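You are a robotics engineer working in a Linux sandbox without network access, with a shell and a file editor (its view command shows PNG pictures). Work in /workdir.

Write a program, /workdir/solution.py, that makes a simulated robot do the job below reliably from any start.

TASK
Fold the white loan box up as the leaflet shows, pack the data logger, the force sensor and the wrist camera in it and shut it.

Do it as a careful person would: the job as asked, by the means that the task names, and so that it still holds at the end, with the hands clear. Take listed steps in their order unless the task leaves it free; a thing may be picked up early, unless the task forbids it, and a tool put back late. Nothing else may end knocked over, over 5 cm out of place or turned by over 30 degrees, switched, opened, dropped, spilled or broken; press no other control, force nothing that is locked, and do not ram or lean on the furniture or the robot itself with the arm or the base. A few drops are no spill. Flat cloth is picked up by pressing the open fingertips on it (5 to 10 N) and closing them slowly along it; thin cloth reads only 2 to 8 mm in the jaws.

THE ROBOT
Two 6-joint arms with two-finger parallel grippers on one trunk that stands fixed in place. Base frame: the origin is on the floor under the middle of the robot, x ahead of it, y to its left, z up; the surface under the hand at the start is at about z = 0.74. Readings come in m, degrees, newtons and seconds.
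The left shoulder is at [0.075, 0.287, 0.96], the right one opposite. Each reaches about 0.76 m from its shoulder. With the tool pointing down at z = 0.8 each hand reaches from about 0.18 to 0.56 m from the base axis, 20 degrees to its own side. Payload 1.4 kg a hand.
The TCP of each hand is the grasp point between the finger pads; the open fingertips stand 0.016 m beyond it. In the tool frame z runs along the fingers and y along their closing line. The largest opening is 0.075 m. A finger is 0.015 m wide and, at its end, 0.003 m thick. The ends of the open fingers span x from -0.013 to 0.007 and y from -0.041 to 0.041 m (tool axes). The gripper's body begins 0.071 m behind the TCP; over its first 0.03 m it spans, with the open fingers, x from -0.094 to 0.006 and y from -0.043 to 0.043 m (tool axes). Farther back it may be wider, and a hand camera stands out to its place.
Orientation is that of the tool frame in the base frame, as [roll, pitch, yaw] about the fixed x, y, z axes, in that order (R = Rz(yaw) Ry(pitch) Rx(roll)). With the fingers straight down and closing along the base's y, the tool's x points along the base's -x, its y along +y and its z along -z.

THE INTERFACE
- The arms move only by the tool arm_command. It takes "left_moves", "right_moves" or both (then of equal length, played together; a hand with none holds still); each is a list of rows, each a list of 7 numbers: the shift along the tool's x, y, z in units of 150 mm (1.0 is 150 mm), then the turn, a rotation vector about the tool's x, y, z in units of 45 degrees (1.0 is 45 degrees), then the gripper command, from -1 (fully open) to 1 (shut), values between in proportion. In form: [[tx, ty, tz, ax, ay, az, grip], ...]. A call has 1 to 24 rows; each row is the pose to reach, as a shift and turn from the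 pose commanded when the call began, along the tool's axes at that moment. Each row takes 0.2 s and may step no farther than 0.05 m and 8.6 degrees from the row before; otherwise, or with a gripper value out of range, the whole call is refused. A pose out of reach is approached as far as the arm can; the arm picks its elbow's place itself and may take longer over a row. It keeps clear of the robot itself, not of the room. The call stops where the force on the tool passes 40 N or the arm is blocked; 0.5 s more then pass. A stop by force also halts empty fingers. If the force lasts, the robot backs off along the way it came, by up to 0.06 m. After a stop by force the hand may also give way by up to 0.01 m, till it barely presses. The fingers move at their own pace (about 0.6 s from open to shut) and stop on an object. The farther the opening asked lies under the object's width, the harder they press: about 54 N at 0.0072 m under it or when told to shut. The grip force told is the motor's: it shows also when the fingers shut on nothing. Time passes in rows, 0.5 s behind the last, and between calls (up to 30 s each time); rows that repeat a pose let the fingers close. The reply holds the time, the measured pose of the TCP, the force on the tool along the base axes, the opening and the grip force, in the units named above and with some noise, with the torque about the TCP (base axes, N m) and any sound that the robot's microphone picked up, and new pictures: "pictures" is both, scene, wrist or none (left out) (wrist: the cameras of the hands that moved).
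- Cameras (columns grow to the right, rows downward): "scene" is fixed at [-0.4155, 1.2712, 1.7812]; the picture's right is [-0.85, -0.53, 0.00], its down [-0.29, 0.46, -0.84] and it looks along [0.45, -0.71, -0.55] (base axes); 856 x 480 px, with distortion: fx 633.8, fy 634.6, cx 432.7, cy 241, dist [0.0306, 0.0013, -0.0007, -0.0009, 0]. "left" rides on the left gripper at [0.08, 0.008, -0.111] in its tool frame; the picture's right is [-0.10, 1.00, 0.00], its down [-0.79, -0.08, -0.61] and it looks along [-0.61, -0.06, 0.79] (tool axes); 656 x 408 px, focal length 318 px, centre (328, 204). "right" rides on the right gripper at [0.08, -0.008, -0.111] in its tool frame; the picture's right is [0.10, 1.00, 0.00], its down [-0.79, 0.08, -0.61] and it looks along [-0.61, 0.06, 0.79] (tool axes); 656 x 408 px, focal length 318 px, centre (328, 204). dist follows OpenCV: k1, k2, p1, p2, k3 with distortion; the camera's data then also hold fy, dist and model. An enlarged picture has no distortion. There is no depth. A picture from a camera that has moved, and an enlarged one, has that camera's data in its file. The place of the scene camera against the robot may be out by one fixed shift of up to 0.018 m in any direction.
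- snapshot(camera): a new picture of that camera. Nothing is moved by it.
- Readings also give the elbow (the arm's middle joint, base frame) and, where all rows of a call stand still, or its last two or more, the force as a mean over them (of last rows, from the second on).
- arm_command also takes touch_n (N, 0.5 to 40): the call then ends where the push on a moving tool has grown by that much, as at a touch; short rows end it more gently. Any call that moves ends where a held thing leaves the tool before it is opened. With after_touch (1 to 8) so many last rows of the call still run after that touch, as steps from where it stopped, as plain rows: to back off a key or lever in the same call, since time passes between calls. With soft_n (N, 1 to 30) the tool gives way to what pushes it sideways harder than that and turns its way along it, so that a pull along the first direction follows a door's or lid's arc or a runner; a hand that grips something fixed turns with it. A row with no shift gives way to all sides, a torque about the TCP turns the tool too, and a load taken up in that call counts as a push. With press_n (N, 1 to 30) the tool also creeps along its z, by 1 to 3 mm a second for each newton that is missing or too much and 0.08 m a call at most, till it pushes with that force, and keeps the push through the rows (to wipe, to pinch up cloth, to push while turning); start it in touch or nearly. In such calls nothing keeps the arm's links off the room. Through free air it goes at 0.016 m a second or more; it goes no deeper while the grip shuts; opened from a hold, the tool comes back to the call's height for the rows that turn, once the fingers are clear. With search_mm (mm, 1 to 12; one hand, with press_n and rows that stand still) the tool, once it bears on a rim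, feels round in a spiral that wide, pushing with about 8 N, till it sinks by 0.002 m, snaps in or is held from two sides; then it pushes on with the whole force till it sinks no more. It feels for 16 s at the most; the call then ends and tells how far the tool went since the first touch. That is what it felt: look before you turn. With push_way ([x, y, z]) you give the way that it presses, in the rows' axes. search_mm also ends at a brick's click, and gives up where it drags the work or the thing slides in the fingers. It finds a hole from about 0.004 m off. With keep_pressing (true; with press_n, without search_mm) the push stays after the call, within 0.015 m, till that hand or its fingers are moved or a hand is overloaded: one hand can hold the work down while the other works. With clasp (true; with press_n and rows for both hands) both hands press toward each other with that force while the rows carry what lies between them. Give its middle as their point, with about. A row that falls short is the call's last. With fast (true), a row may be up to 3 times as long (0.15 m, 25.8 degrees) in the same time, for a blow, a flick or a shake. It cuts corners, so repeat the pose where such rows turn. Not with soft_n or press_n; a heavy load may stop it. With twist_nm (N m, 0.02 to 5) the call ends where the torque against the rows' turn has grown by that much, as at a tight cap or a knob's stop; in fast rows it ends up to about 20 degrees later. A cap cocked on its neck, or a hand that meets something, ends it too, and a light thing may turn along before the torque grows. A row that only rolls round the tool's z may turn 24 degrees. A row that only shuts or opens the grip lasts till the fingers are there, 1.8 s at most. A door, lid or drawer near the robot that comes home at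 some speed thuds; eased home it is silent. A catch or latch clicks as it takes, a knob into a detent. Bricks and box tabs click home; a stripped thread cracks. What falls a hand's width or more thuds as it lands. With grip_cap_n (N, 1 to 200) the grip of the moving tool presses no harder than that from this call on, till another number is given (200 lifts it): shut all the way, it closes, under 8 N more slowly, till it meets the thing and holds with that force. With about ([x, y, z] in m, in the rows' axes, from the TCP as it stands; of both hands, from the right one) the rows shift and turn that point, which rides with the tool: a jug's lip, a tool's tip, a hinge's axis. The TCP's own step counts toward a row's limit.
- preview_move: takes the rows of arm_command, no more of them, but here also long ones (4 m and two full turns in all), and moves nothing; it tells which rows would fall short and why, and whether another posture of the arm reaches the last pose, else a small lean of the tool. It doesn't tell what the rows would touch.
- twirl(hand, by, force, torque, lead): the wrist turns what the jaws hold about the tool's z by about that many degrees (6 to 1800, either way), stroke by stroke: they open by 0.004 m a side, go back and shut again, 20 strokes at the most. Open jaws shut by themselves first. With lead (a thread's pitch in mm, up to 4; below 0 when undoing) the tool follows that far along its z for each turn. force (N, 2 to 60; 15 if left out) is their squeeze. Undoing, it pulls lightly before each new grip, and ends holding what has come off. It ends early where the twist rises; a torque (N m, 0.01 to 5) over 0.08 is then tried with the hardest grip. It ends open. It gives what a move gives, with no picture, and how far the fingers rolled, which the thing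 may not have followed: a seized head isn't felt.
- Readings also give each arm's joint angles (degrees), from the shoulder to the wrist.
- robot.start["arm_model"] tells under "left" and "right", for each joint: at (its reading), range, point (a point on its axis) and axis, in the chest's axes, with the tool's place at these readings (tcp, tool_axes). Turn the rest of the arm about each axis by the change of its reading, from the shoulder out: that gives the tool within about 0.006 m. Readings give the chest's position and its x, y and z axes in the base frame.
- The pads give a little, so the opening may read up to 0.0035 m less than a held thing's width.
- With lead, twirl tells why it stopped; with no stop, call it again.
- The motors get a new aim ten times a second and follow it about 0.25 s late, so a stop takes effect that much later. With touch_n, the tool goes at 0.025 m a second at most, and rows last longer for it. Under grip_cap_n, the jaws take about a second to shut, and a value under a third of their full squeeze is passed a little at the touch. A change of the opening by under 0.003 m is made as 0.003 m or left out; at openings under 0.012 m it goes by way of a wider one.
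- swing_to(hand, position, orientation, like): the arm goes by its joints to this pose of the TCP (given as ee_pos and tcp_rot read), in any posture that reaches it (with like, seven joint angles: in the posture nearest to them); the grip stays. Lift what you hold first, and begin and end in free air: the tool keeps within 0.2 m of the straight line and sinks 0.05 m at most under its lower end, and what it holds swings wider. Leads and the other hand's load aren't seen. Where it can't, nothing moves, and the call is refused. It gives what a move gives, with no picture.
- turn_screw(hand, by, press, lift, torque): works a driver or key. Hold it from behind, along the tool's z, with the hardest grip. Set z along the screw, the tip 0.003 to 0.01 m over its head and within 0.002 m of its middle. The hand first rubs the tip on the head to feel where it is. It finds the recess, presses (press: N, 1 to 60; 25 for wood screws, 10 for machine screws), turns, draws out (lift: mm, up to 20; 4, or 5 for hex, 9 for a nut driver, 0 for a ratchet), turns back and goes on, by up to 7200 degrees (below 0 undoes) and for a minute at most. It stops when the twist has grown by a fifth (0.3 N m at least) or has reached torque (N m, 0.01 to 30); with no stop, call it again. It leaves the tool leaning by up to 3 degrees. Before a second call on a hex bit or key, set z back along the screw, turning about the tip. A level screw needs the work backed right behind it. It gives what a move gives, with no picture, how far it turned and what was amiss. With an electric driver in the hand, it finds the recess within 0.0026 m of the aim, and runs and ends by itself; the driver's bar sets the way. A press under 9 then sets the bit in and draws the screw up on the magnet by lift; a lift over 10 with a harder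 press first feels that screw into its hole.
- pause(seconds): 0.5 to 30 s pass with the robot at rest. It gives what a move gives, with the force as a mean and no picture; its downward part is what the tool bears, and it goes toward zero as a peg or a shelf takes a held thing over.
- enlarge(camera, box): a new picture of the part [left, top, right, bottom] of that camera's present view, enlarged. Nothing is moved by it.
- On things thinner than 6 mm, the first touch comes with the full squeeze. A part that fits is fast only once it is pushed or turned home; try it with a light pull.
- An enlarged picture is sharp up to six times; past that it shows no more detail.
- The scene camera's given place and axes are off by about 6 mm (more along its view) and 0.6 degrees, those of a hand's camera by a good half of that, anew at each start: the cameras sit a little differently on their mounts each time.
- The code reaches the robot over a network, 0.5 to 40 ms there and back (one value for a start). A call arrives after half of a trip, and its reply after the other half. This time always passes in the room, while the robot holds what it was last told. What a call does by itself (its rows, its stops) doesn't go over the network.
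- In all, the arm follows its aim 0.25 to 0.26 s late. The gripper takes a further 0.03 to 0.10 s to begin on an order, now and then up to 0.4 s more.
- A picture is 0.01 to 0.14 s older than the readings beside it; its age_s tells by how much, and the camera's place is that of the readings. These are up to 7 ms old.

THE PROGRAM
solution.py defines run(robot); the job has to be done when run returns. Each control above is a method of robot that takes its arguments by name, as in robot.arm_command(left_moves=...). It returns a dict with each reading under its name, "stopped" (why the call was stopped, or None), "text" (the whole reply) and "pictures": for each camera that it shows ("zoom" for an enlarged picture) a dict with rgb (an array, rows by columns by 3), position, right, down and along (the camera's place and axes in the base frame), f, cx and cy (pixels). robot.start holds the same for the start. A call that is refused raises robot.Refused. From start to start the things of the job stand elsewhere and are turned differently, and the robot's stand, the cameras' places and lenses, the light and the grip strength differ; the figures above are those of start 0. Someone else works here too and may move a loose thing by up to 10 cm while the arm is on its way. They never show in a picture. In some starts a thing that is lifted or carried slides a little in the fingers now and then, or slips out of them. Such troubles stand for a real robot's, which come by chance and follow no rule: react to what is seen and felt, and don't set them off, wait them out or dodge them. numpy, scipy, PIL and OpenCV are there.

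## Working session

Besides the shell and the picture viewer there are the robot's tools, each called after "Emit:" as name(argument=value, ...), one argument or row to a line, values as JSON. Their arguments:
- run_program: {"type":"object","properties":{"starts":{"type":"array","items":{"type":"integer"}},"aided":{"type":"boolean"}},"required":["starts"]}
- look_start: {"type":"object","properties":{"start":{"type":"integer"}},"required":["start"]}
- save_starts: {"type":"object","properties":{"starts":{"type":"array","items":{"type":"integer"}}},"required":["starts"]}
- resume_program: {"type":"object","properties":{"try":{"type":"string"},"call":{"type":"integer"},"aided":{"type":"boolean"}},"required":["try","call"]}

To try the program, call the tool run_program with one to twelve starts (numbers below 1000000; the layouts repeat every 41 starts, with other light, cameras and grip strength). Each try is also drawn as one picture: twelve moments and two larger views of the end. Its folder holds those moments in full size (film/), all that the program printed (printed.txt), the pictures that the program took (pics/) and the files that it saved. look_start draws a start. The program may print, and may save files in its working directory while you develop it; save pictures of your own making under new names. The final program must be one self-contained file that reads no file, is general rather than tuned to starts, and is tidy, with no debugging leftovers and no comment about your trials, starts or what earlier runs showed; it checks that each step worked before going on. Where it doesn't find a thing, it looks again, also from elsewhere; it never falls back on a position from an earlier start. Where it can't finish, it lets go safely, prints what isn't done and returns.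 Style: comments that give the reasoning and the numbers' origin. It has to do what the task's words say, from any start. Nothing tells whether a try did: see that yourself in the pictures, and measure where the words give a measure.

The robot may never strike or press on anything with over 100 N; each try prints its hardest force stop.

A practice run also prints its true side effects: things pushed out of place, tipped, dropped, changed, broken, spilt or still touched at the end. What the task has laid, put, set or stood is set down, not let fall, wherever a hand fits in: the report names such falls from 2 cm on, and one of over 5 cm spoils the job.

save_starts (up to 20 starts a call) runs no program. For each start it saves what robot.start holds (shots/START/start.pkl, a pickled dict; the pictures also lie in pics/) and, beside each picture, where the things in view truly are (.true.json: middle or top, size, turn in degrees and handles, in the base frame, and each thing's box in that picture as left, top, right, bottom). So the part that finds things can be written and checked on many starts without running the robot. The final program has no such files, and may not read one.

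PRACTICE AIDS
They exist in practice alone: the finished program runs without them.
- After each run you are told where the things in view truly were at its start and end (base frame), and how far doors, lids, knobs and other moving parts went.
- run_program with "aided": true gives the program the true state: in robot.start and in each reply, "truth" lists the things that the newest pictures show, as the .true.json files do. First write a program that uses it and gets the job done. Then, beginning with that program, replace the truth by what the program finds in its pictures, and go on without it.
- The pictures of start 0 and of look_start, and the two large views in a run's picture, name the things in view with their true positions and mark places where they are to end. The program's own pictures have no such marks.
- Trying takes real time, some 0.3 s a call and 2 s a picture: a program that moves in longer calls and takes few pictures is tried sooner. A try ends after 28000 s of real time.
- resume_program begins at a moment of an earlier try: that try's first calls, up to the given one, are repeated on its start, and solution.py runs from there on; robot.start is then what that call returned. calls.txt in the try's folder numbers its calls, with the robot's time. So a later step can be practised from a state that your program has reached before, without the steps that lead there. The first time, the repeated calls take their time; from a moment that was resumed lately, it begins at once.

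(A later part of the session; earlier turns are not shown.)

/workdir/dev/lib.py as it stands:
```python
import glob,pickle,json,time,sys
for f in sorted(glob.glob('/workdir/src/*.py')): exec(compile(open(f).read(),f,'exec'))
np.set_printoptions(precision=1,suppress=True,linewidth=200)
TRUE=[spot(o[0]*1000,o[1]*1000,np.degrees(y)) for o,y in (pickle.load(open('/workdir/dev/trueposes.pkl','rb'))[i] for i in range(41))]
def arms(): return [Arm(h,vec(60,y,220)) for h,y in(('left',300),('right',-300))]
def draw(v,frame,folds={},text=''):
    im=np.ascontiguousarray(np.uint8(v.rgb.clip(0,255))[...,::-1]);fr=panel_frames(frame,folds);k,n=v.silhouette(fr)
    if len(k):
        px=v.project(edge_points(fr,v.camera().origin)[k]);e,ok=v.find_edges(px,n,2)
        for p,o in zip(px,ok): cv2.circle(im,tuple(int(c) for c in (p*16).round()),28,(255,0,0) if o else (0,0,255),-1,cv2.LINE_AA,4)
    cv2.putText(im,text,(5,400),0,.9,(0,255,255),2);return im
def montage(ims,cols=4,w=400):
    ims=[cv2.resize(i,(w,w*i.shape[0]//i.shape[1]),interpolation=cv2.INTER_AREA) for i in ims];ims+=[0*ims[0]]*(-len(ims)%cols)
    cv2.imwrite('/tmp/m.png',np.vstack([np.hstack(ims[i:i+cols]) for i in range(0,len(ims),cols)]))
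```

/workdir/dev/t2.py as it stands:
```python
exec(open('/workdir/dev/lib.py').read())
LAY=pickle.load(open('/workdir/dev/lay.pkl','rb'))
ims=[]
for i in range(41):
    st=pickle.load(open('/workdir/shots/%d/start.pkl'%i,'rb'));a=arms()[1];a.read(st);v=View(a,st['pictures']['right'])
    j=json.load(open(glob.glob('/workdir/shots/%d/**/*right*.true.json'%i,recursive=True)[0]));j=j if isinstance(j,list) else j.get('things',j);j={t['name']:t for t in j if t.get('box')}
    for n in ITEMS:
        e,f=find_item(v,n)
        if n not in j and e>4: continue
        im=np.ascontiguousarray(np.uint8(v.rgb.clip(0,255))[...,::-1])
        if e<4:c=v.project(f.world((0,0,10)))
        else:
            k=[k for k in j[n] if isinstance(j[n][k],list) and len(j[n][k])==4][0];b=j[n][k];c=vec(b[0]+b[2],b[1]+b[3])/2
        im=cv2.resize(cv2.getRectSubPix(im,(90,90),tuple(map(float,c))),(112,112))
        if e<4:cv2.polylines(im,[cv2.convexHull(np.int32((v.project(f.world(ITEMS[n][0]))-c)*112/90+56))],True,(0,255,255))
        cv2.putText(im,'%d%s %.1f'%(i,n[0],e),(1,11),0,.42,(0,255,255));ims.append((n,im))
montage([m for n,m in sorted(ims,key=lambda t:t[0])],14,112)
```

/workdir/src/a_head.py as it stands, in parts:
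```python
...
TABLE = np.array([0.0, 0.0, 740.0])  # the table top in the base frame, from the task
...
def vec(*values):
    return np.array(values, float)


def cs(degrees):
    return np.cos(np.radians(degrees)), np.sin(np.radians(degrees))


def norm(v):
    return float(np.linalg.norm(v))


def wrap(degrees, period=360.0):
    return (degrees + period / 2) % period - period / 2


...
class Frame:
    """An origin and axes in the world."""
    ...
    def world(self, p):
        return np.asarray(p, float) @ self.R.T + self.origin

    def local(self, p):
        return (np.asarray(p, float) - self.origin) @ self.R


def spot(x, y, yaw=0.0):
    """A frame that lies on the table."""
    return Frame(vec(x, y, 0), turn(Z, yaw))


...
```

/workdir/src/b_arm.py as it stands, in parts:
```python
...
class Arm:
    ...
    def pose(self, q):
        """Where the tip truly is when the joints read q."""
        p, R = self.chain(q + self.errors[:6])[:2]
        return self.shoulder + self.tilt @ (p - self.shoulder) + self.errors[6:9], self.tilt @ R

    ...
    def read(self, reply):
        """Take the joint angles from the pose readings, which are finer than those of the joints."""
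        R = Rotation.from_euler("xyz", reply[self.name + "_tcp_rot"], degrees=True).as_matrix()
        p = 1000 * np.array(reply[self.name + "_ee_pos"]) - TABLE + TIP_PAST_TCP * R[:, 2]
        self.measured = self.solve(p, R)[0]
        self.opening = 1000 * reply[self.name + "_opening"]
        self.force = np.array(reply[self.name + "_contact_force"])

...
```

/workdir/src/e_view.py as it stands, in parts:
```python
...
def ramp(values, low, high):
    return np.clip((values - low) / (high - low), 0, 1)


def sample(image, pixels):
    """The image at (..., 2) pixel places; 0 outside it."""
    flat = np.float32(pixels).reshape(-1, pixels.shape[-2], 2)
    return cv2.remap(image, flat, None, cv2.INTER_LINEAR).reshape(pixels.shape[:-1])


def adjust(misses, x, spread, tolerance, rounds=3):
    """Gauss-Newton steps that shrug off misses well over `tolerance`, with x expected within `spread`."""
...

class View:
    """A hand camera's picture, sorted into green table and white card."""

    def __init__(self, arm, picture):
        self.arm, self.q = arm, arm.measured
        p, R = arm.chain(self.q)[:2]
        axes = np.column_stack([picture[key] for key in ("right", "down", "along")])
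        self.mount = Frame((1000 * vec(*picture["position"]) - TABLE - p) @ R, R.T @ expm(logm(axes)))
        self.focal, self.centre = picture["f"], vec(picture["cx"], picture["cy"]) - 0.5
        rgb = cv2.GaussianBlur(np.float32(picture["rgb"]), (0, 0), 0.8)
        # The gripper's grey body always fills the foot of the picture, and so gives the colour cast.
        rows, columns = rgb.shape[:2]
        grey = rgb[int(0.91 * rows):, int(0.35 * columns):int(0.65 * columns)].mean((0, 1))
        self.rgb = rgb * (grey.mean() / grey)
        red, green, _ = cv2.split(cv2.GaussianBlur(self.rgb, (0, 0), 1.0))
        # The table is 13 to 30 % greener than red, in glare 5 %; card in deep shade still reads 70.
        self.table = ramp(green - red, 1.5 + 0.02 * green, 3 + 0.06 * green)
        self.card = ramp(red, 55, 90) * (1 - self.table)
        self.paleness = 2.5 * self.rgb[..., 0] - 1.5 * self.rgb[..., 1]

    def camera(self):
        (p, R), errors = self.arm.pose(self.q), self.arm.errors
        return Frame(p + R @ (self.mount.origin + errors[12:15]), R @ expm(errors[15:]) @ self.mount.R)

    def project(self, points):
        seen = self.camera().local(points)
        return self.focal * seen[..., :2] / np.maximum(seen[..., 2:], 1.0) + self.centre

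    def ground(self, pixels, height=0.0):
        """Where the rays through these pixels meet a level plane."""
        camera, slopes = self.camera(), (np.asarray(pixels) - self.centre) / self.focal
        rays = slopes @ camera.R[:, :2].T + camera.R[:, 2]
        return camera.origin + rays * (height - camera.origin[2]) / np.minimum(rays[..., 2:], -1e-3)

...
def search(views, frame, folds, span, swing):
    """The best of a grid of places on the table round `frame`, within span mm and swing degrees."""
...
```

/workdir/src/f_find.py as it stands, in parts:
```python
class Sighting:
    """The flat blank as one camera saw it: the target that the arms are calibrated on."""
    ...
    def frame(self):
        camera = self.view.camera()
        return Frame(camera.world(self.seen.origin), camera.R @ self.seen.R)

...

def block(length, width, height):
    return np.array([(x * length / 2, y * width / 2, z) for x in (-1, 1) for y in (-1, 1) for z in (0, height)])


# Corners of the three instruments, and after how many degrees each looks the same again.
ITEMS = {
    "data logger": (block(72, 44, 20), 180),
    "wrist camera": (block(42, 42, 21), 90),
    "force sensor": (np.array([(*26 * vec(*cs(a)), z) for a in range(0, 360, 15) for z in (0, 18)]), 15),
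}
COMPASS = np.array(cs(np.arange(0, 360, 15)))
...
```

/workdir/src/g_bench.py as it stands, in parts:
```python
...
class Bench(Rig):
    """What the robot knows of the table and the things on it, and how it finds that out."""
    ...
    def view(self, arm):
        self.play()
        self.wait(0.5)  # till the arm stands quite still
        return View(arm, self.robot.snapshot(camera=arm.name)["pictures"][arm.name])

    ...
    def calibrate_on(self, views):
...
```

Emit:
run_program(
  starts=[2,3,19,38],
  aided=true,
)

```text
start 2: the program ran to its end; ended at 53 s after 43 calls; force stops 0; side effects: none; picture: runs/061_start2/film.png
truly, at the start (base frame, m): white loan box middle [0.373, 0.348, 0.741], turned -12.0 degrees; data logger middle [0.347, 0.073, 0.75], turned 48.0 degrees; white loan box inside top [0.374, 0.349, 0.743], turned -12.0 degrees; force sensor middle [0.468, 0.044, 0.75], turned 91.0 degrees; wrist camera middle [0.472, -0.083, 0.75], turned 159.0 degrees; white loan box front wall middle [0.351, 0.244, 0.741], turned to -0.0 degrees (shut 90.0, open 0.0); white loan box wall top middle [0.345, 0.216, 0.741], turned to -0.0 degrees (shut 90.0, open 0.0); white loan box left front ear middle [0.242, 0.266, 0.741], turned to -0.0 degrees (shut 90.0, open 0.0); white loan box inner wall middle [0.339, 0.19, 0.741], turned to 0.0 degrees (shut 90.0, open 0.0); white loan box left side middle [0.265, 0.371, 0.741], turned to 0.0 degrees (shut 90.0, open 0.0); white loan box right front ear middle [0.459, 0.219, 0.741], turned to -0.0 degrees (shut 90.0, open 0.0); white loan box right side middle [0.482, 0.324, 0.741], turned to 0.0 degrees (shut 90.0, open 0.0); white loan box back wall middle [0.396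, 0.451, 0.741], turned to -0.0 degrees (shut 90.0, open 0.0); white loan box left back ear middle [0.287, 0.474, 0.741], turned to 0.0 degrees (shut 90.0, open 0.0); white loan box right back ear middle [0.504, 0.427, 0.741], turned to 0.0 degrees (shut 90.0, open 0.0); white loan box lid middle [0.417, 0.55, 0.741], turned to 0.0 degrees (shut 90.0, open 0.0)
truly, at the end (base frame, m): white loan box middle [0.373, 0.348, 0.741], turned -12.0 degrees; data logger middle [0.347, 0.073, 0.75], turned 48.0 degrees; white loan box inside top [0.374, 0.349, 0.743], turned -12.0 degrees; force sensor middle [0.468, 0.044, 0.75], turned 91.0 degrees; wrist camera middle [0.472, -0.083, 0.75], turned 159.0 degrees; white loan box left back ear middle [0.287, 0.474, 0.741], turned to 0.0 degrees (shut 90.0, open 0.0); white loan box left side middle [0.265, 0.371, 0.741], turned to 0.0 degrees (shut 90.0, open 0.0); white loan box back wall middle [0.396, 0.451, 0.741], turned to -0.0 degrees (shut 90.0, open 0.0); white loan box left lid wing middle [0.32, 0.575, 0.741], turned to 0.0 degrees (shut 90.0, open 0.0); white loan box lid middle [0.417, 0.55, 0.741], turned to 0.0 degrees (shut 90.0, open 0.0); white loan box left front ear middle [0.242, 0.266, 0.741], turned to -0.0 degrees (shut 90.0, open 0.0); white loan box front wall middle [0.351, 0.244, 0.741], turned to -0.0 degrees (shut 90.0, open 0.0); white loan box right back ear middle [0.504, 0.427, 0.741], turned to 0.0 degrees (shut 90.0, open 0.0); white loan box right side middle [0.482, 0.324, 0.741], turned to 0.0 degrees (shut 90.0, open 0.0); white loan box wall top middle [0.345, 0.216, 0.741], turned to -0.0 degrees (shut 90.0, open 0.0); white loan box right lid wing middle [0.517, 0.532, 0.741],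 turned to 0.0 degrees (shut 90.0, open 0.0)
truly, parts that move: white loan box front wall turns from 90 (shut) to 0 (open) degrees: -0 at the start, -0 to -0 on the way, -0 at the end; white loan box wall top turns from 90 (shut) to 0 (open) degrees: -0 at the start, -0 to -0 on the way, -0 at the end; white loan box left front ear turns from 90 (shut) to 0 (open) degrees: -0 at the start, -0 to -0 on the way, -0 at the end; white loan box inner wall turns from 90 (shut) to 0 (open) degrees: 0 at the start, 0 to 0 on the way, 0 at the end; white loan box left side turns from 90 (shut) to 0 (open) degrees: 0 at the start, 0 to 0 on the way, 0 at the end; white loan box right front ear turns from 90 (shut) to 0 (open) degrees: -0 at the start, -0 to -0 on the way, -0 at the end; white loan box right side turns from 90 (shut) to 0 (open) degrees: 0 at the start, 0 to 0 on the way, 0 at the end; white loan box back wall turns from 90 (shut) to 0 (open) degrees: -0 at the start, -0 to -0 on the way, -0 at the end
10 10 [371.8 342.2   0. ] -12.8 1.2 52.6

start 3: the program ran to its end; ended at 47 s after 37 calls; force stops 0; side effects: none; picture: runs/061_start3/film.png
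truly, at the start (base frame, m): white loan box middle [0.526, 0.044, 0.741], turned 28.0 degrees; data logger middle [0.763, -0.241, 0.75], turned -121.0 degrees; white loan box inside top [0.525, 0.045, 0.743], turned 28.0 degrees; force sensor middle [0.64, -0.189, 0.75], turned -62.0 degrees; wrist camera middle [0.544, -0.261, 0.75], turned 53.0 degrees; white loan box left back ear middle [0.378, 0.085, 0.741], turned to 0.0 degrees (shut 90.0, open 0.0); white loan box left side middle [0.428, -0.009, 0.741], turned to 0.0 degrees (shut 90.0, open 0.0); white loan box left lid wing middle [0.338, 0.182, 0.741], turned to 0.0 degrees (shut 90.0, open 0.0); white loan box back wall middle [0.476, 0.137, 0.741], turned to -0.0 degrees (shut 90.0, open 0.0); white loan box left front ear middle [0.478, -0.103, 0.741], turned to -0.0 degrees (shut 90.0, open 0.0); white loan box lid middle [0.428, 0.227, 0.741], turned to 0.0 degrees (shut 90.0, open 0.0); white loan box lid flap middle [0.383, 0.312, 0.741], turned to 0.0 degrees (shut 90.0, open 0.0); white loan box front wall middle [0.576, -0.05, 0.741], turned to -0.0 degrees (shut 90.0, open 0.0); white loan box wall top middle [0.589, -0.075, 0.741], turned to -0.0 degrees (shut 90.0, open 0.0); white loan box right back ear middle [0.574, 0.189, 0.741], turned to 0.0 degrees (shut 90.0, open 0.0); white loan box right lid wing middle [0.516, 0.277, 0.741], turned to 0.0 degrees (shut 90.0, open 0.0)
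truly, at the end (base frame, m): white loan box middle [0.526, 0.044, 0.741], turned 28.0 degrees; data logger middle [0.763, -0.241, 0.75], turned -121.0 degrees; white loan box inside top [0.525, 0.045, 0.743], turned 28.0 degrees; force sensor middle [0.64, -0.189, 0.75], turned -62.0 degrees; wrist camera middle [0.544, -0.261, 0.75], turned 53.0 degrees; white loan box lid flap middle [0.383, 0.312, 0.741], turned to 0.0 degrees (shut 90.0, open 0.0); white loan box left front ear middle [0.478, -0.103, 0.741], turned to -0.0 degrees (shut 90.0, open 0.0); white loan box left side middle [0.428, -0.009, 0.741], turned to 0.0 degrees (shut 90.0, open 0.0); white loan box lid middle [0.428, 0.227, 0.741], turned to 0.0 degrees (shut 90.0, open 0.0); white loan box left lid wing middle [0.338, 0.182, 0.741], turned to 0.0 degrees (shut 90.0, open 0.0); white loan box left back ear middle [0.378, 0.085, 0.741], turned to 0.0 degrees (shut 90.0, open 0.0); white loan box right lid wing middle [0.516, 0.277, 0.741], turned to 0.0 degrees (shut 90.0, open 0.0); white loan box front wall middle [0.576, -0.05, 0.741], turned to -0.0 degrees (shut 90.0, open 0.0); white loan box wall top middle [0.589, -0.075, 0.741], turned to -0.0 degrees (shut 90.0, open 0.0); white loan box inner wall middle [0.602, -0.099, 0.741], turned to 0.0 degrees (shut 90.0, open 0.0); white loan box back wall middle [0.476, 0.137, 0.741], turned to -0.0 degrees (shut 90.0, open 0.0)
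truly, parts that move: white loan box left back ear turns from 90 (shut) to 0 (open) degrees: 0 at the start, 0 to 0 on the way, 0 at the end; white loan box left side turns from 90 (shut) to 0 (open) degrees: 0 at the start, 0 to 0 on the way, 0 at the end; white loan box left lid wing turns from 90 (shut) to 0 (open) degrees: 0 at the start, 0 to 0 on the way, 0 at the end; white loan box back wall turns from 90 (shut) to 0 (open) degrees: -0 at the start, -0 to -0 on the way, -0 at the end; white loan box left front ear turns from 90 (shut) to 0 (open) degrees: -0 at the start, -0 to -0 on the way, -0 at the end; white loan box lid turns from 90 (shut) to 0 (open) degrees: 0 at the start, 0 to 0 on the way, 0 at the end; white loan box lid flap turns from 90 (shut) to 0 (open) degrees: 0 at the start, 0 to 0 on the way, 0 at the end; white loan box front wall turns from 90 (shut) to 0 (open) degrees: -0 at the start, -0 to -0 on the way, -0 at the end
8 6 [522.6  36.6   0. ] 27.4 0.9 47.3

start 19: the program ran to its end; ended at 54 s after 43 calls; force stops 0; side effects: none; picture: runs/061_start19/film.png
truly, at the start (base frame, m): white loan box middle [0.392, 0.133, 0.741], turned 162.0 degrees; data logger middle [0.295, -0.381, 0.75], turned 129.0 degrees; white loan box inside top [0.391, 0.131, 0.743], turned 162.0 degrees; force sensor middle [0.412, -0.36, 0.75], turned 136.0 degrees; wrist camera middle [0.245, -0.225, 0.75], turned 30.0 degrees; white loan box right back ear middle [0.253, 0.067, 0.741], turned to 0.0 degrees (shut 90.0, open 0.0); white loan box right lid wing middle [0.229, -0.035, 0.741], turned to 0.0 degrees (shut 90.0, open 0.0); white loan box lid flap middle [0.296, -0.156, 0.741], turned to 0.0 degrees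 (shut 90.0, open 0.0); white loan box back wall middle [0.358, 0.032, 0.741], turned to -0.0 degrees (shut 90.0, open 0.0); white loan box lid middle [0.326, -0.064, 0.741], turned to 0.0 degrees (shut 90.0, open 0.0); white loan box right side middle [0.286, 0.168, 0.741], turned to 0.0 degrees (shut 90.0, open 0.0); white loan box left lid wing middle [0.421, -0.099, 0.741], turned to 0.0 degrees (shut 90.0, open 0.0); white loan box left back ear middle [0.464, -0.003, 0.741], turned to 0.0 degrees (shut 90.0, open 0.0); white loan box left side middle [0.497, 0.098, 0.741], turned to 0.0 degrees (shut 90.0, open 0.0); white loan box right front ear middle [0.32, 0.27, 0.741], turned to -0.0 degrees (shut 90.0, open 0.0); white loan box front wall middle [0.425, 0.233, 0.741], turned to -0.0 degrees (shut 90.0, open 0.0)
truly, at the end (base frame, m): white loan box middle [0.392, 0.133, 0.741], turned 162.0 degrees; white loan box inside top [0.391, 0.131, 0.743], turned 162.0 degrees; wrist camera middle [0.245, -0.225, 0.75], turned 30.0 degrees; white loan box lid flap middle [0.296, -0.156, 0.741], turned to 0.0 degrees (shut 90.0, open 0.0); white loan box lid middle [0.326, -0.064, 0.741], turned to 0.0 degrees (shut 90.0, open 0.0); white loan box left lid wing middle [0.421, -0.099, 0.741], turned to 0.0 degrees (shut 90.0, open 0.0); white loan box right front ear middle [0.32, 0.27, 0.741], turned to -0.0 degrees (shut 90.0, open 0.0); white loan box right lid wing middle [0.229, -0.035, 0.741], turned to 0.0 degrees (shut 90.0, open 0.0); white loan box inner wall middle [0.442, 0.286, 0.741], turned to 0.0 degrees (shut 90.0, open 0.0); white loan box back wall middle [0.358, 0.032, 0.741], turned to -0.0 degrees (shut 90.0, open 0.0); white loan box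 wall top middle [0.434, 0.26, 0.741], turned to -0.0 degrees (shut 90.0, open 0.0); white loan box left back ear middle [0.464, -0.003, 0.741], turned to 0.0 degrees (shut 90.0, open 0.0); white loan box front wall middle [0.425, 0.233, 0.741], turned to -0.0 degrees (shut 90.0, open 0.0); white loan box right back ear middle [0.253, 0.067, 0.741], turned to 0.0 degrees (shut 90.0, open 0.0); white loan box right side middle [0.286, 0.168, 0.741], turned to 0.0 degrees (shut 90.0, open 0.0); white loan box left side middle [0.497, 0.098, 0.741], turned to 0.0 degrees (shut 90.0, open 0.0)
truly, parts that move: white loan box right back ear turns from 90 (shut) to 0 (open) degrees: 0 at the start, 0 to 0 on the way, 0 at the end; white loan box right lid wing turns from 90 (shut) to 0 (open) degrees: 0 at the start, 0 to 0 on the way, 0 at the end; white loan box lid flap turns from 90 (shut) to 0 (open) degrees: 0 at the start, 0 to 0 on the way, 0 at the end; white loan box back wall turns from 90 (shut) to 0 (open) degrees: -0 at the start, -0 to -0 on the way, -0 at the end; white loan box lid turns from 90 (shut) to 0 (open) degrees: 0 at the start, 0 to 0 on the way, 0 at the end; white loan box right side turns from 90 (shut) to 0 (open) degrees: 0 at the start, 0 to 0 on the way, 0 at the end; white loan box left lid wing turns from 90 (shut) to 0 (open) degrees: 0 at the start, 0 to 0 on the way, 0 at the end; white loan box left back ear turns from 90 (shut) to 0 (open) degrees: 0 at the start, 0 to 0 on the way, 0 at the end
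10 10 [389.7 131.6   0. ] 161.9 1.7 54.1

start 38: the program ran to its end; ended at 57 s after 46 calls; force stops 0; side effects: none; picture: runs/061_start38/film.png
truly, at the start (base frame, m): white loan box middle [0.295, 0.141, 0.741], turned 7.0 degrees; data logger middle [0.421, -0.122, 0.75], turned -44.0 degrees; white loan box inside top [0.295, 0.142, 0.743], turned 7.0 degrees; force sensor middle [0.406, -0.245, 0.75], turned 41.0 degrees; wrist camera middle [0.328, -0.134, 0.75], turned 58.0 degrees; white loan box front wall middle [0.308, 0.035, 0.741], turned to -0.0 degrees (shut 90.0, open 0.0); white loan box left side middle [0.185, 0.127, 0.741], turned to 0.0 degrees (shut 90.0, open 0.0); white loan box left front ear middle [0.198, 0.02, 0.741], turned to -0.0 degrees (shut 90.0, open 0.0); white loan box wall top middle [0.311, 0.008, 0.741], turned to -0.0 degrees (shut 90.0, open 0.0); white loan box inner wall middle [0.315, -0.02, 0.741], turned to 0.0 degrees (shut 90.0, open 0.0); white loan box back wall middle [0.282, 0.246, 0.741], turned to -0.0 degrees (shut 90.0, open 0.0); white loan box right side middle [0.405, 0.154, 0.741], turned to 0.0 degrees (shut 90.0, open 0.0); white loan box right front ear middle [0.418, 0.048, 0.741], turned to -0.0 degrees (shut 90.0, open 0.0); white loan box right back ear middle [0.392, 0.259, 0.741], turned to 0.0 degrees (shut 90.0, open 0.0); white loan box lid middle [0.269, 0.346, 0.741], turned to 0.0 degrees (shut 90.0, open 0.0); leaflet middle [0.594, 0.185, 0.873], turned -87.0 degrees
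truly, at the end (base frame, m): white loan box middle [0.295, 0.141, 0.741], turned 7.0 degrees; data logger middle [0.421, -0.122, 0.75], turned -44.0 degrees; white loan box inside top [0.295, 0.142, 0.743], turned 7.0 degrees; force sensor middle [0.406, -0.245, 0.75], turned 41.0 degrees; wrist camera middle [0.328, -0.134, 0.75], turned 58.0 degrees; white loan box lid flap middle [0.258, 0.442, 0.741], turned to 0.0 degrees (shut 90.0, open 0.0); white loan box right lid wing middle [0.369, 0.362, 0.741], turned to 0.0 degrees (shut 90.0, open 0.0); white loan box lid middle [0.269, 0.346, 0.741], turned to 0.0 degrees (shut 90.0, open 0.0); white loan box inner wall middle [0.315, -0.02, 0.741], turned to 0.0 degrees (shut 90.0, open 0.0); white loan box left lid wing middle [0.169, 0.337, 0.741], turned to 0.0 degrees (shut 90.0, open 0.0); white loan box back wall middle [0.282, 0.246, 0.741], turned to -0.0 degrees (shut 90.0, open 0.0); white loan box right back ear middle [0.392, 0.259, 0.741], turned to 0.0 degrees (shut 90.0, open 0.0); white loan box wall top middle [0.311, 0.008, 0.741], turned to -0.0 degrees (shut 90.0, open 0.0); white loan box front wall middle [0.308, 0.035, 0.741], turned to -0.0 degrees (shut 90.0, open 0.0); white loan box left front ear middle [0.198, 0.02, 0.741], turned to -0.0 degrees (shut 90.0, open 0.0); white loan box left back ear middle [0.172, 0.232, 0.741], turned to 0.0 degrees (shut 90.0, open 0.0)
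truly, parts that move: white loan box front wall turns from 90 (shut) to 0 (open) degrees: -0 at the start, -0 to -0 on the way, -0 at the end; white loan box left side turns from 90 (shut) to 0 (open) degrees: 0 at the start, 0 to 0 on the way, 0 at the end; white loan box left front ear turns from 90 (shut) to 0 (open) degrees: -0 at the start, -0 to -0 on the way, -0 at the end; white loan box wall top turns from 90 (shut) to 0 (open) degrees: -0 at the start, -0 to -0 on the way, -0 at the end; white loan box inner wall turns from 90 (shut) to 0 (open) degrees: 0 at the start, 0 to 0 on the way, 0 at the end; white loan box back wall turns from 90 (shut) to 0 (open) degrees: -0 at the start, -0 to -0 on the way, -0 at the end; white loan box right side turns from 90 (shut) to 0 (open) degrees: 0 at the start, 0 to 0 on the way, 0 at the end; white loan box right front ear turns from 90 (shut) to 0 (open) degrees: -0 at the start, -0 to -0 on the way, -0 at the end
11 11 [296.3 144.1   0. ] 8.1 1.5 57.1
```

```bash
cd /workdir && cat >> dev/lib.py <<'E'
def load(run,A=None):
    "views of a run, with .n (call number), .truth"
    d=glob.glob('/workdir/runs/'+run)[0];log=pickle.load(open(d+'/log.pkl','rb'));A=A or arms();V=[];T={}
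    files=[f for f in sorted(glob.glob(d+'/pics/*.png'),key=lambda f:int(f.split('/')[-1].split('_')[0])) if '/000_' not in f]
    for n,r in log:
        T=dict(T,**{t['name'].replace('white loan box','').strip():t for t in r.get('truth',[])})
        if 'left_ee_pos' in r:
            for a in A:a.read(r)
        for c,p in r['pictures'].items():
            k=0
            if 'rgb' not in p: f=files.pop(0);p['rgb']=cv2.imread(f)[...,::-1];k=int(f.split('/')[-1].split('_')[0])
            if c in('left','right'): v=View(A[c=='right'],p);v.n=k;v.truth=T;v.opening=v.arm.opening;V.append(v)
    return A,V
def bench(A,V):
    b=Bench.__new__(Bench);b.arms=A;b.left,b.right=A;b.surveys=[];b.views=V
    f=Sighting(V[0],search(V[:1],spot(420,160),{},230,180)[1]).frame();b.box=spot(*f.origin[:2],f.yaw);return b
def bgr(v): return np.ascontiguousarray(np.uint8(v.rgb.clip(0,255))[...,::-1])
def crop(v,c,half,size): return cv2.resize(cv2.getRectSubPix(bgr(v),(2*half,2*half),tuple(map(float,c))),(size,size),interpolation=cv2.INTER_CUBIC)
E
cat > dev/t3.py <<'E'
exec(open('/workdir/dev/lib.py').read())
ims=[];tops=[]
for s in(2,3,19,38):
    A,V=load('061_start%d'%s);b=bench(A,V);t=time.time();b.calibrate_on(V[2:-3]);print(s,'%.1fs'%(time.time()-t),[x.view.arm.name[0] for x in b.surveys[0]])
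    for a in A:
        e=a.errors;print('  ',np.degrees(e[:6]),e[6:9],np.degrees(e[9:12]),e[12:15],np.degrees(e[15:]))
        v=[v for v in V if v.arm is a][1];p,R=a.pose(v.q)
        for y in(-1,1):
            c=v.project(p+R@(0,y*37.5,0));im=crop(v,c,25,200)
            for P in((-5.5,y*37.5,0),(6,y*37.5,0),(6,y*39.5,0),(6,y*37.5,-20)):cv2.circle(im,tuple(int(k) for k in(v.project(p+R@P)-c)*4+100),2,(0,0,255),-1)
            ims.append(im)
    G=np.dstack([*np.meshgrid(np.arange(900,100,-4),np.arange(600,-600,-4),indexing='ij'),np.zeros((200,300))])
    m=np.max([sample(v.table,v.project(G)) for v in V],0);tops.append(cv2.resize(np.uint8(np.dstack([m*255]*3)),(400,266)))
montage(ims,8,200);cv2.imwrite('/tmp/m.png',np.vstack([cv2.imread('/tmp/m.png'),np.hstack(tops)]))
E
rm /tmp/m.png;python3 dev/t3.py
```

```text
Traceback (most recent call last):
  File "/workdir/dev/t3.py", line 4, in <module>
    A,V=load('061_start%d'%s);b=bench(A,V);t=time.time();b.calibrate_on(V[2:-3]);print(s,'%.1fs'%(time.time()-t),[x.view.arm.name[0] for x in b.surveys[0]])
                                                         ~~~~~~~~~~~~~~^^^^^^^^^
  File "/workdir/src/g_bench.py", line 60, in calibrate_on
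    raise Trouble("the blank is not seen well enough to calibrate on")
Trouble: the blank is not seen well enough to calibrate on
```

View /tmp/m.png

```text
The path /tmp/m.png does not exist. Please provide a valid path.
```

```bash
cd /workdir && ls runs/061_start2/pics/*.png | xargs -n1 basename | tr '\n' ' '; python3 - <<'E'
import pickle
l=pickle.load(open('/workdir/runs/061_start2/log.pkl','rb'))
print([(i,n[:4],list(r['pictures'])) for i,(n,r) in enumerate(l) if r['pictures']])
E
```

```text
000_left.png 000_right.png 000_scene.png 007_left.png 011_left.png 014_left.png 018_left.png 021_left.png 025_left.png 030_right.png 033_right.png 037_right.png 040_right.png 044_right.png 047_right.png 051_right.png [(0, 'star', ['scene', 'right', 'left']), (6, 'snap', ['left']), (9, 'snap', ['left']), (12, 'snap', ['left']), (15, 'snap', ['left']), (18, 'snap', ['left']), (21, 'snap', ['left']), (25, 'snap', ['right']), (28, 'snap', ['right']), (31, 'snap', ['right']), (34, 'snap', ['right']), (37, 'snap', ['right']), (40, 'snap', ['right']), (43, 'snap', ['right'])]
```

```bash
cd /workdir && sed -i "s/for c,p in r\['pictures'\].items():/for c,p in sorted(r['pictures'].items()):/" dev/lib.py; python3 dev/t3.py
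```

```text
2 3.0s ['l', 'l', 'l', 'l', 'l', 'l', 'r', 'r', 'r', 'r']
   [-0.1 -0.7  0.1  0.5 -2.4  1.8] [  0.5  -0.1 -10.1] [ 0.  -0.5  0. ] [-4.9 -1.9 -0.2] [ 0.4 -0.2 -0. ]
   [-0.1 -0.1  0.6  1.1  0.3  0.7] [-0.5  0.1 -0.6] [-0.5 -0.4 -0. ] [-2.1 -0.5  0.1] [0.4 0.2 0. ]
3 2.4s ['l', 'l', 'l', 'r', 'r', 'r']
   [ 0.3 -0.2  0.4 -1.2 -1.1 -1.4] [-2.6 -2.5  1.4] [ 0.4  0.  -0.1] [ 0.4 -0.9 -2.3] [-0.1 -0.1  0.1]
   [-0.2  0.2  0.6  2.1  2.4 -2.9] [ 2.6  2.5 -0.9] [-0.  -0.2 -0.1] [1.6 0.1 0.6] [-0.   0.1 -0.1]
19 3.2s ['l', 'l', 'l', 'l', 'l', 'r', 'r', 'r', 'r', 'r']
   [-0.4 -0.7  0.8  0.9 -2.   0. ] [ 2.3  0.6 -4.1] [ 0.6 -0.5  0.2] [-2.9  0.9 -3.8] [-0.1 -0.1 -0. ]
   [-0.1  0.2  0.4 -1.  -1.  -0.5] [-2.3 -0.6  0.8] [-0.5 -0.3 -0. ] [-3.  -3.   4.3] [ 0.1 -0.3  0.1]
38 3.5s ['l', 'l', 'l', 'l', 'l', 'l', 'r', 'r', 'r', 'r', 'r']
   [-0.4 -0.  -0.6  1.7  0.6  0. ] [ 3.1 -2.3 -6.1] [ 0.2 -0.3  0.2] [ 2.9 -1.4 -2.3] [ 0.1 -0.2  0. ]
   [ 0.1  0.2  0.1 -2.8 -2.7 -3.5] [-3.1  2.3 -0.2] [-0.8 -0.5  0. ] [-3.4  3.1 -0.5] [ 0.4 -0.1 -0.2]
```

View /tmp/m.png

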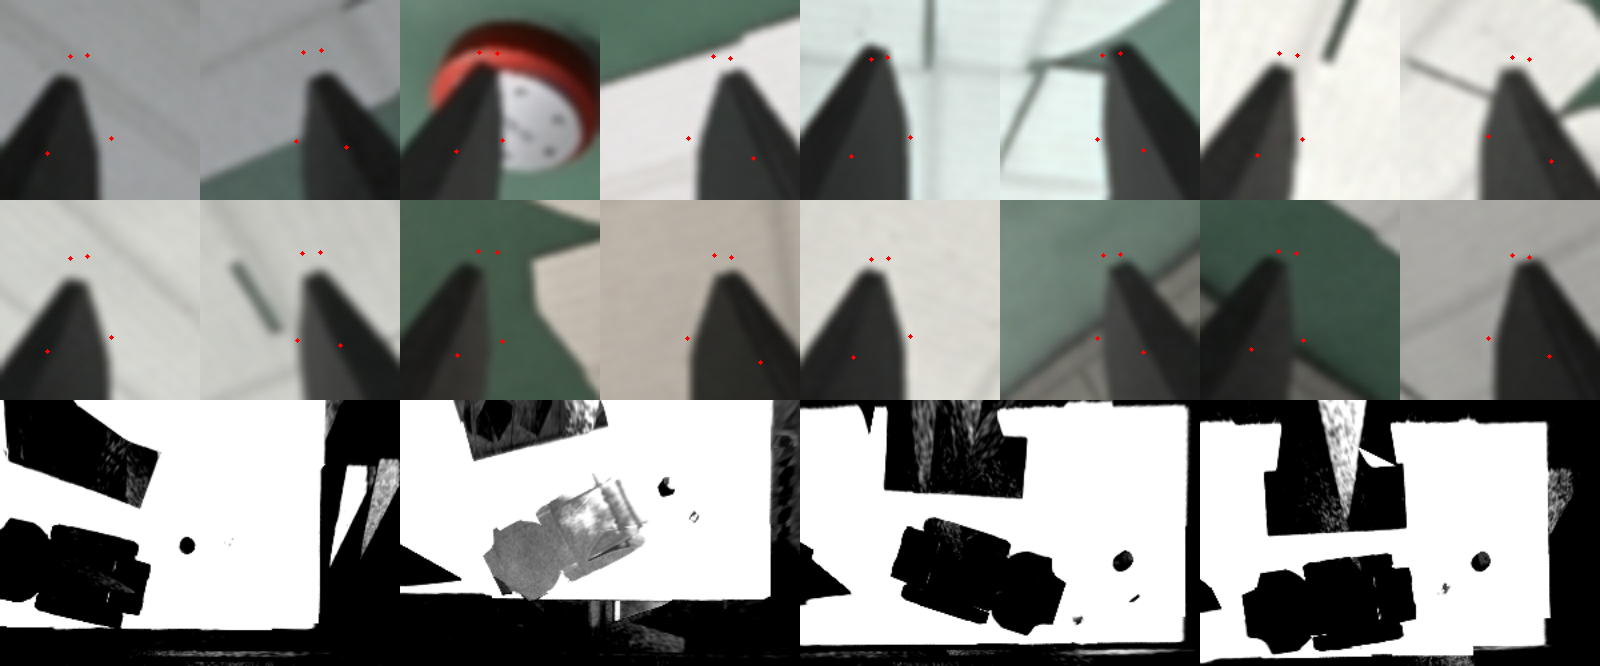

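```bash
cd /workdir && cat > dev/t4.py <<'E'
exec(open('/workdir/dev/lib.py').read())
out=[]
for i in range(41):
    st=pickle.load(open('/workdir/shots/%d/start.pkl'%i,'rb'));a=arms()[0];a.read(st);p=st['pictures']['left'];v=View(a,p)
    F=Sighting(v,search([v],TRUE[i],{},60,10)[1]).frame()
    G=np.array([(u,w,3) for u in range(-75,76,15) for w in range(-170,280,15)]);px=v.project(F.world(G))
    raw=np.float32(p['rgb']);c=np.array([sample(np.ascontiguousarray(raw[...,k]),px) for k in range(3)]).T;c=c[c[:,1]>100];c=np.median(c,0)
    g=raw[371:,229:426].mean((0,1));w=c/g*g.mean();out.append((w[1]/w[0],i,g,c,w))
out.sort(key=lambda o:o[0])
for o in out[:5]+out[-9:]:print('%.3f'%o[0],*o[1:])
E
python3 dev/t4.py
```

```text
0.958 24 [37.3 44.9 49.7] [177.3 204.8 213.1] [209.2 200.3 188.6]
0.980 17 [49.6 49.6 47.2] [204.6 200.1 188. ] [201.1 197.  194.4]
0.985 18 [40.2 41.9 42.1] [196.1 201.  195. ] [201.8 198.7 191.9]
0.985 20 [54.1 54.4 55.2] [248.4 246.1 239.3] [250.5 246.8 236.7]
0.985 11 [31.4 32.8 35.2] [186.8 192.5 196.5] [197.2 194.4 185. ]
1.005 31 [44.  42.2 39.9] [220.8 212.9 197.5] [211. 212. 208.]
1.005 29 [56.1 52.  49.7] [227.4 211.6 195.9] [213.1 214.2 207.4]
1.008 8 [44.2 41.5 41.4] [224.5 212.3 205.6] [215.2 216.9 210.3]
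1.009 13 [47.6 44.3 40.1] [229.5 215.4 189.7] [212.1 214.  208.1]
1.009 3 [47.8 44.4 42.6] [244.  228.8 212.7] [229.4 231.5 224.5]
1.011 14 [47.8 44.  42.3] [192.8 179.2 166.8] [180.2 182.2 176.4]
1.013 21 [52.7 48.3 46.2] [217.2 201.9 187.9] [202.4 205.1 199.4]
1.016 39 [53.2 48.9 47.7] [223.1 208.4 196.6] [209.5 212.8 205.7]
1.018 36 [42.7 39.2 38.2] [208.2 194.7 183.9] [195.2 198.7 192.8]
```

```bash
cd /workdir && python3 - <<'E'
s=open('src/e_view.py').read()
a=s.index("        # The gripper's grey body");b=s.index("    def camera(self)")
s=s[:a]+'''        # The gripper's grey body always fills the foot of the picture, and so gives the colour cast.
        # Light tones show 85 % of that cast, and what is burnt out has to stay white.
        rows, columns = rgb.shape[:2]
        grey = rgb[int(0.91 * rows):, int(0.35 * columns):int(0.65 * columns)].mean((0, 1))
        gain = (grey.mean() / grey) ** 0.85
        self.rgb = np.minimum(rgb * gain, 255 * gain.min())
        self.clear, hand = np.ones((rows, columns), np.float32), Frame(*arm.pose(self.q))
        finger = FINGER + arm.opening / 2 * Y
        for part in (finger, finger * (1, -1, 1), block(106, 134, 42) - (44, 0, 104)):
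            cv2.fillConvexPoly(self.clear, cv2.convexHull(np.int32(self.project(hand.world(part)))), 0)
        red, green, _ = cv2.split(cv2.GaussianBlur(self.rgb, (0, 0), 1.0))
        # The table is 13 to 30 % greener than red, in glare 5 %; card in deep shade still reads 70.
        self.table = ramp(green - red, 1.5 + 0.02 * green, 3 + 0.06 * green) * self.clear
        self.card = ramp(red, 55, 90) * (self.clear - self.table)
        self.paleness = 2.5 * self.rgb[..., 0] - 1.5 * self.rgb[..., 1]

'''+s[b:]
s=s.replace('''class View:
''','''def block(length, width, height):
    return np.array([(x * length / 2, y * width / 2, z) for x in (-1, 1) for y in (-1, 1) for z in (0, height)])


# Corners of a finger, from its tip in tool axes, with 3 mm to spare.
FINGER = np.array([(8, -3, 2), (8, 6, 2), (8, -3, -74), (8, 29, -74), (-6, -3, 2), (-94, -3, -62), (-94, 29, -62)])


class View:
''')
open('src/e_view.py','w').write(s)
s=open('src/f_find.py').read()
a=s.index("def block(")
s=s[:a]+'''# The three instruments less their rounded 4 mm, and after how many degrees each looks the same again.
ROUNDING = 4.0
ITEMS = {
    "data logger": (block(64, 36, 12), 180),
    "wrist camera": (block(34, 34, 13), 90),
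    "force sensor": (np.array([(*21 * vec(*cs(a)), z) for a in range(0, 360, 15) for z in (0, 8)]), 15),
}
COMPASS = np.array(cs(np.arange(0, 360, 15)))


def find_item(view, name):
    """The best match for an instrument in a view: by how many mm its outline is off, and its place."""
    red, green, blue = cv2.split(view.rgb)
    table = np.average(view.rgb.reshape(-1, 3), 0, view.table.ravel() + 1e-6)
    mask = {"data logger": blue > 1.12 * green + 10, "force sensor": red > 1.12 * green + 8,
            "wrist camera": (green - red < 0.3 * (table[1] - table[0])) & (green < 0.75 * table[1])}[name]
    corners, period = ITEMS[name]
    best = np.inf, None
    for contour in cv2.findContours(np.uint8(mask * view.clear), cv2.RETR_EXTERNAL, cv2.CHAIN_APPROX_SIMPLE)[0]:
        hull = cv2.convexHull(contour)[:, 0]
        middle = view.ground((hull.max(0) + hull.min(0)) / 2, 10)
        scale = view.camera().local(middle)[2] / view.focal
        if not 900 < cv2.contourArea(hull) * scale ** 2 < 9000 or scale > 2.5:
            continue

        def misses(x):
            outline = view.project(spot(*(middle[:2] + x[:2]), x[2]).world(corners + ROUNDING * Z))
            return ((outline @ COMPASS).max(0) - (hull @ COMPASS).max(0)) * scale + ROUNDING

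        x = min((vec(0, 0, yaw) for yaw in range(0, period, 15)), key=lambda x: norm(misses(x)))
        x = adjust(misses, x, vec(50, 50, 500), 3)[0]
        error = np.hypot(misses(x).std(), misses(x).mean() / 2)
        if error < best[0]:
            best = error, spot(*(middle[:2] + x[:2]), x[2])
            best[1].dbg=misses(x).mean()
    return best
'''
open('src/f_find.py','w').write(s)
E
cat > dev/t3.py <<'E'
exec(open('/workdir/dev/lib.py').read())
LAY=pickle.load(open('/workdir/dev/lay.pkl','rb'))
for s in(2,3,19,38):
    A,V=load('061_start%d'%s);b=bench(A,V);b.calibrate_on(V[2:-3]);print(s,len(b.surveys[0]))
    for n in ITEMS:
        t=LAY[s][n];P=b.box.world(TRUE[s].local(1000*vec(*t['centre'])-TABLE));o=''
        for v in V:
            e,f=find_item(v,n)
            if e<4:o+=' %.1f(%.1f):%d,%d,%d'%(e,f.dbg,*(f.origin-P)[:2].round(),wrap(f.yaw-t['yaw'],ITEMS[n][1])*(n[0]!='f'))
        print('  ',n[0],o)
E
python3 dev/t3.py; sed -i 's/f.world(ITEMS\[n\]\[0\])/f.world(ITEMS[n][0]+4*Z)/' dev/t2.py;python3 dev/t2.py
```

```text
2 10
   d  0.5(0.4):3,-5,1 0.4(0.1):2,3,0 0.4(0.1):0,3,0 2.2(1.8):-2,4,6 0.4(0.0):2,3,0 0.9(0.3):-2,3,-1
   w  1.3(0.6):0,-2,-9 2.4(2.7):-4,2,-9 2.0(1.3):-2,7,-21 3.6(0.5):249,999,-27 1.3(1.0):-2,3,2 1.6(1.9):-3,4,3 2.1(2.2):-5,3,4 1.8(2.0):-4,4,4 2.8(1.5):-12,119,33 2.3(0.4):-5,126,36 2.2(1.5):-4,5,5
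   f  1.9(-0.4):3,-5,0 2.5(0.8):-4,-3,0 1.9(-0.2):1,2,0 2.1(-0.4):-1,4,0 2.1(0.3):0,3,0 3.0(2.1):-2,-1,0 1.9(0.4):0,2,0 2.2(0.3):-5,-4,0 1.9(-0.8):0,2,0
3 8
   d  1.1(1.6):4,0,0 1.7(2.5):3,0,0 2.3(2.1):4,-2,-1
   w  2.6(3.2):-5,-1,5 1.5(1.6):-6,6,-5 1.6(1.8):-3,6,-5 2.1(2.9):-6,5,7 1.8(1.8):-2,1,4
   f  1.9(-0.1):-1,2,0 1.9(-1.0):-3,2,0 1.9(0.2):-3,2,0 1.7(0.1):0,-2,0
19 10
   d  3.9(2.0):349,1216,-71 0.6(0.2):-1,-2,0
   w  1.8(0.7):-3,2,0 3.4(2.1):161,-128,-2 2.8(3.0):-1,1,-14 1.7(1.4):-3,1,-5
   f  2.4(-1.4):1,-3,0 1.1(-0.9):1,-1,0
38 11
   d  0.6(0.3):-1,1,1 1.6(1.6):0,-2,0 0.7(0.6):0,1,0 0.7(0.6):0,3,1 0.5(0.4):2,2,0 1.5(0.6):1,2,0 0.6(-0.2):0,0,1
   w  1.6(0.1):-5,3,-2 3.0(1.8):-2,3,-14 1.3(-0.8):-5,4,-2 1.4(0.2):-6,5,0 2.3(1.8):-6,-1,-12 1.5(2.0):-1,1,0
   f  2.0(-0.8):-1,-1,0 1.1(-1.4):-1,1,0 1.8(-1.3):-2,1,0 1.3(-0.3):-4,-2,0
```

View /tmp/m.png

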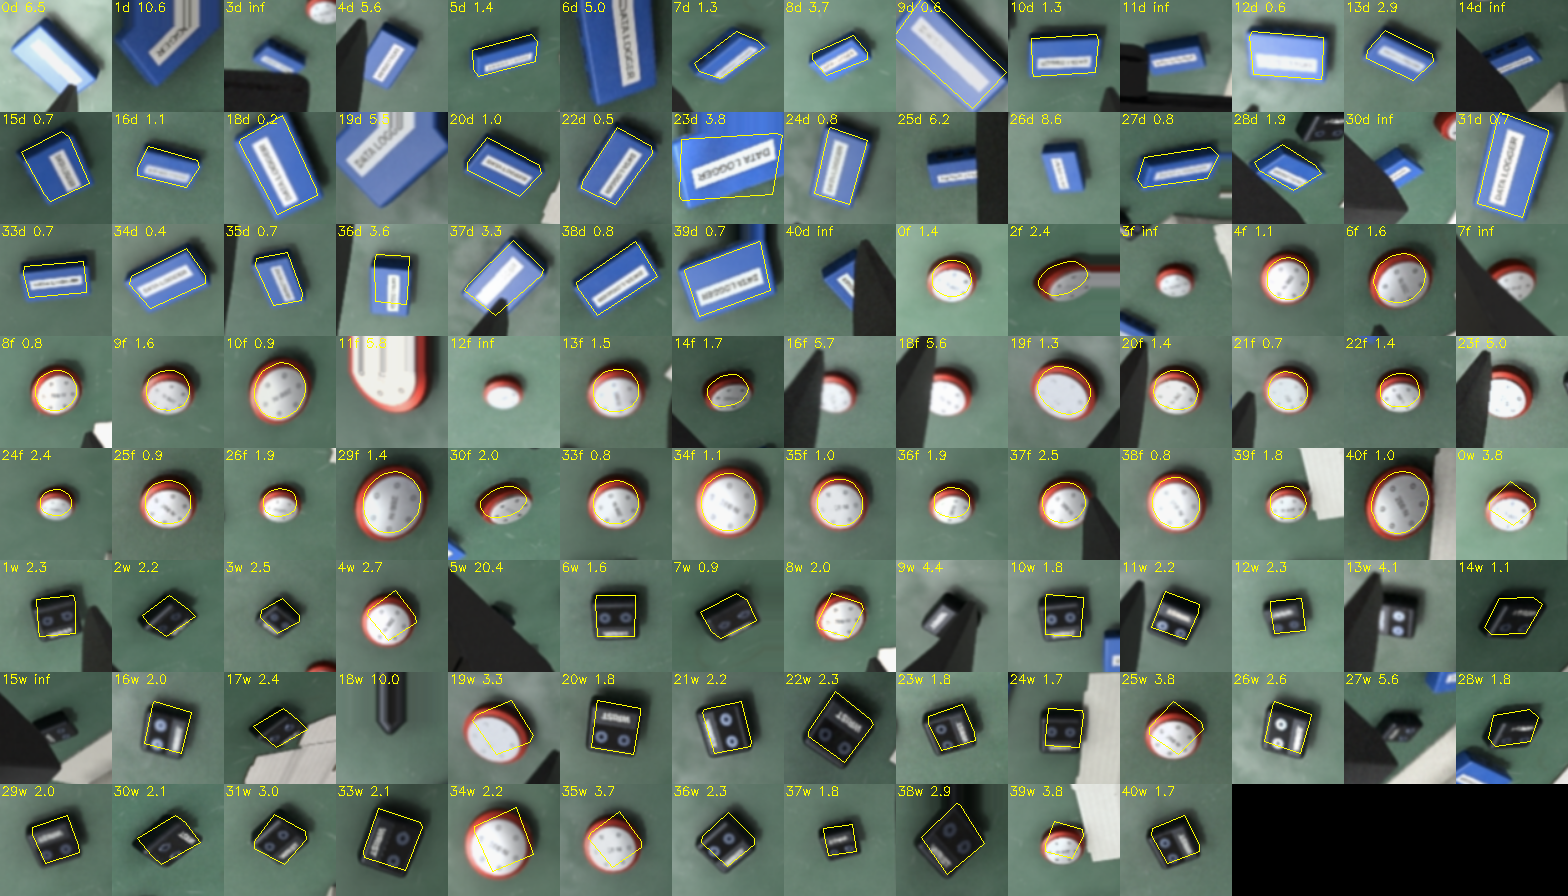

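```bash
cd /workdir && python3 - <<'E'
s=open('src/f_find.py').read()
a=s.index("def find_item(");b=s.index("        hull = cv2.convexHull")
s=s[:a]+'''def item_mask(view, name):
    """The logger is blue and the sensor's rim red. The camera is dark, but unlike a shadow not green."""
    red, green, blue = cv2.split(view.rgb)
    coloured = {"data logger": blue > 1.12 * green + 10, "force sensor": red > 1.15 * green + 10}
    if name in coloured:
        return np.uint8(coloured[name] * view.clear)
    table = np.average(view.rgb.reshape(-1, 3), 0, view.table.ravel() + 1e-6)
    black = (green < red * (table[1] / table[0]) ** 0.5) & (green < 1.1 * table[1])
    vivid = cv2.dilate(np.uint8(np.maximum(red, blue) > 1.4 * green + 15), np.ones((5, 5)))
    return cv2.morphologyEx(np.uint8(black * view.clear) * (1 - vivid), cv2.MORPH_OPEN, np.ones((5, 5)))


def find_item(view, name):
    """The best match for an instrument in a view: by how many mm its outline is off, and its place."""
    corners, period = ITEMS[name]
    whole = cv2.erode(view.clear, np.ones((5, 5)), borderValue=0)
    best = np.inf, None
    for contour in cv2.findContours(item_mask(view, name), cv2.RETR_EXTERNAL, cv2.CHAIN_APPROX_SIMPLE)[0]:
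'''+s[b:]
s=s.replace("error = np.hypot(misses(x).std(), misses(x).mean() / 2)","error = np.hypot(misses(x).std(), misses(x).mean() / 2) + 1 - sample(whole, hull).min()")
s=s.replace("(*21 * vec(*cs(a)), z) for a in range(0, 360, 15) for z in (0, 8)","(*22 * vec(*cs(a)), z) for a in range(0, 360, 15) for z in (0, 4)")
open('src/f_find.py','w').write(s)
E
python3 dev/t3.py; sed -i "s/for n in ITEMS:/for n in ['wrist camera']:/" dev/t2.py;python3 dev/t2.py
```

```text
2 10
   d  0.5(0.4):3,-5,1 0.4(0.1):2,3,0 0.4(0.1):0,3,0 3.2(1.8):-2,4,6 0.4(0.0):2,3,0 1.9(0.3):-2,3,-1
   w  3.7(5.4):6,7,11 2.9(4.9):0,7,11
   f  1.9(-0.1):5,-7,0 2.9(0.4):-3,-1,0 1.6(-0.1):3,-1,0 1.9(-0.5):1,1,0 1.9(0.4):2,3,0 3.8(2.2):-1,-1,0 1.7(0.3):2,2,0 2.0(0.3):-4,-2,0 1.7(-0.5):1,3,0
3 8
   d  1.1(1.6):4,0,0 2.7(2.5):3,0,0 3.3(2.1):4,-2,-1
   w 
   f  1.6(-0.2):2,0,0 1.7(-0.9):-1,2,0 2.7(0.5):0,0,0 1.7(0.2):2,-2,0
19 10
   d  0.6(0.2):-1,-2,0
   w  3.7(4.9):2,-10,-4 2.3(4.0):0,0,4
   f  2.3(-1.3):3,-5,0 2.0(-0.4):3,-2,0
38 11
   d  0.6(0.3):-1,1,1 2.6(1.6):0,-2,0 0.7(0.6):0,1,0 1.7(0.6):0,3,1 0.5(0.4):2,2,0 2.5(0.6):1,2,0 0.6(-0.2):0,0,1
   w  3.5(4.0):0,3,2 2.2(3.3):-1,2,6
   f  2.0(-0.5):0,-3,0 0.6(-0.8):0,1,0 1.7(-1.1):0,0,0 1.4(0.1):-3,-2,0
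```

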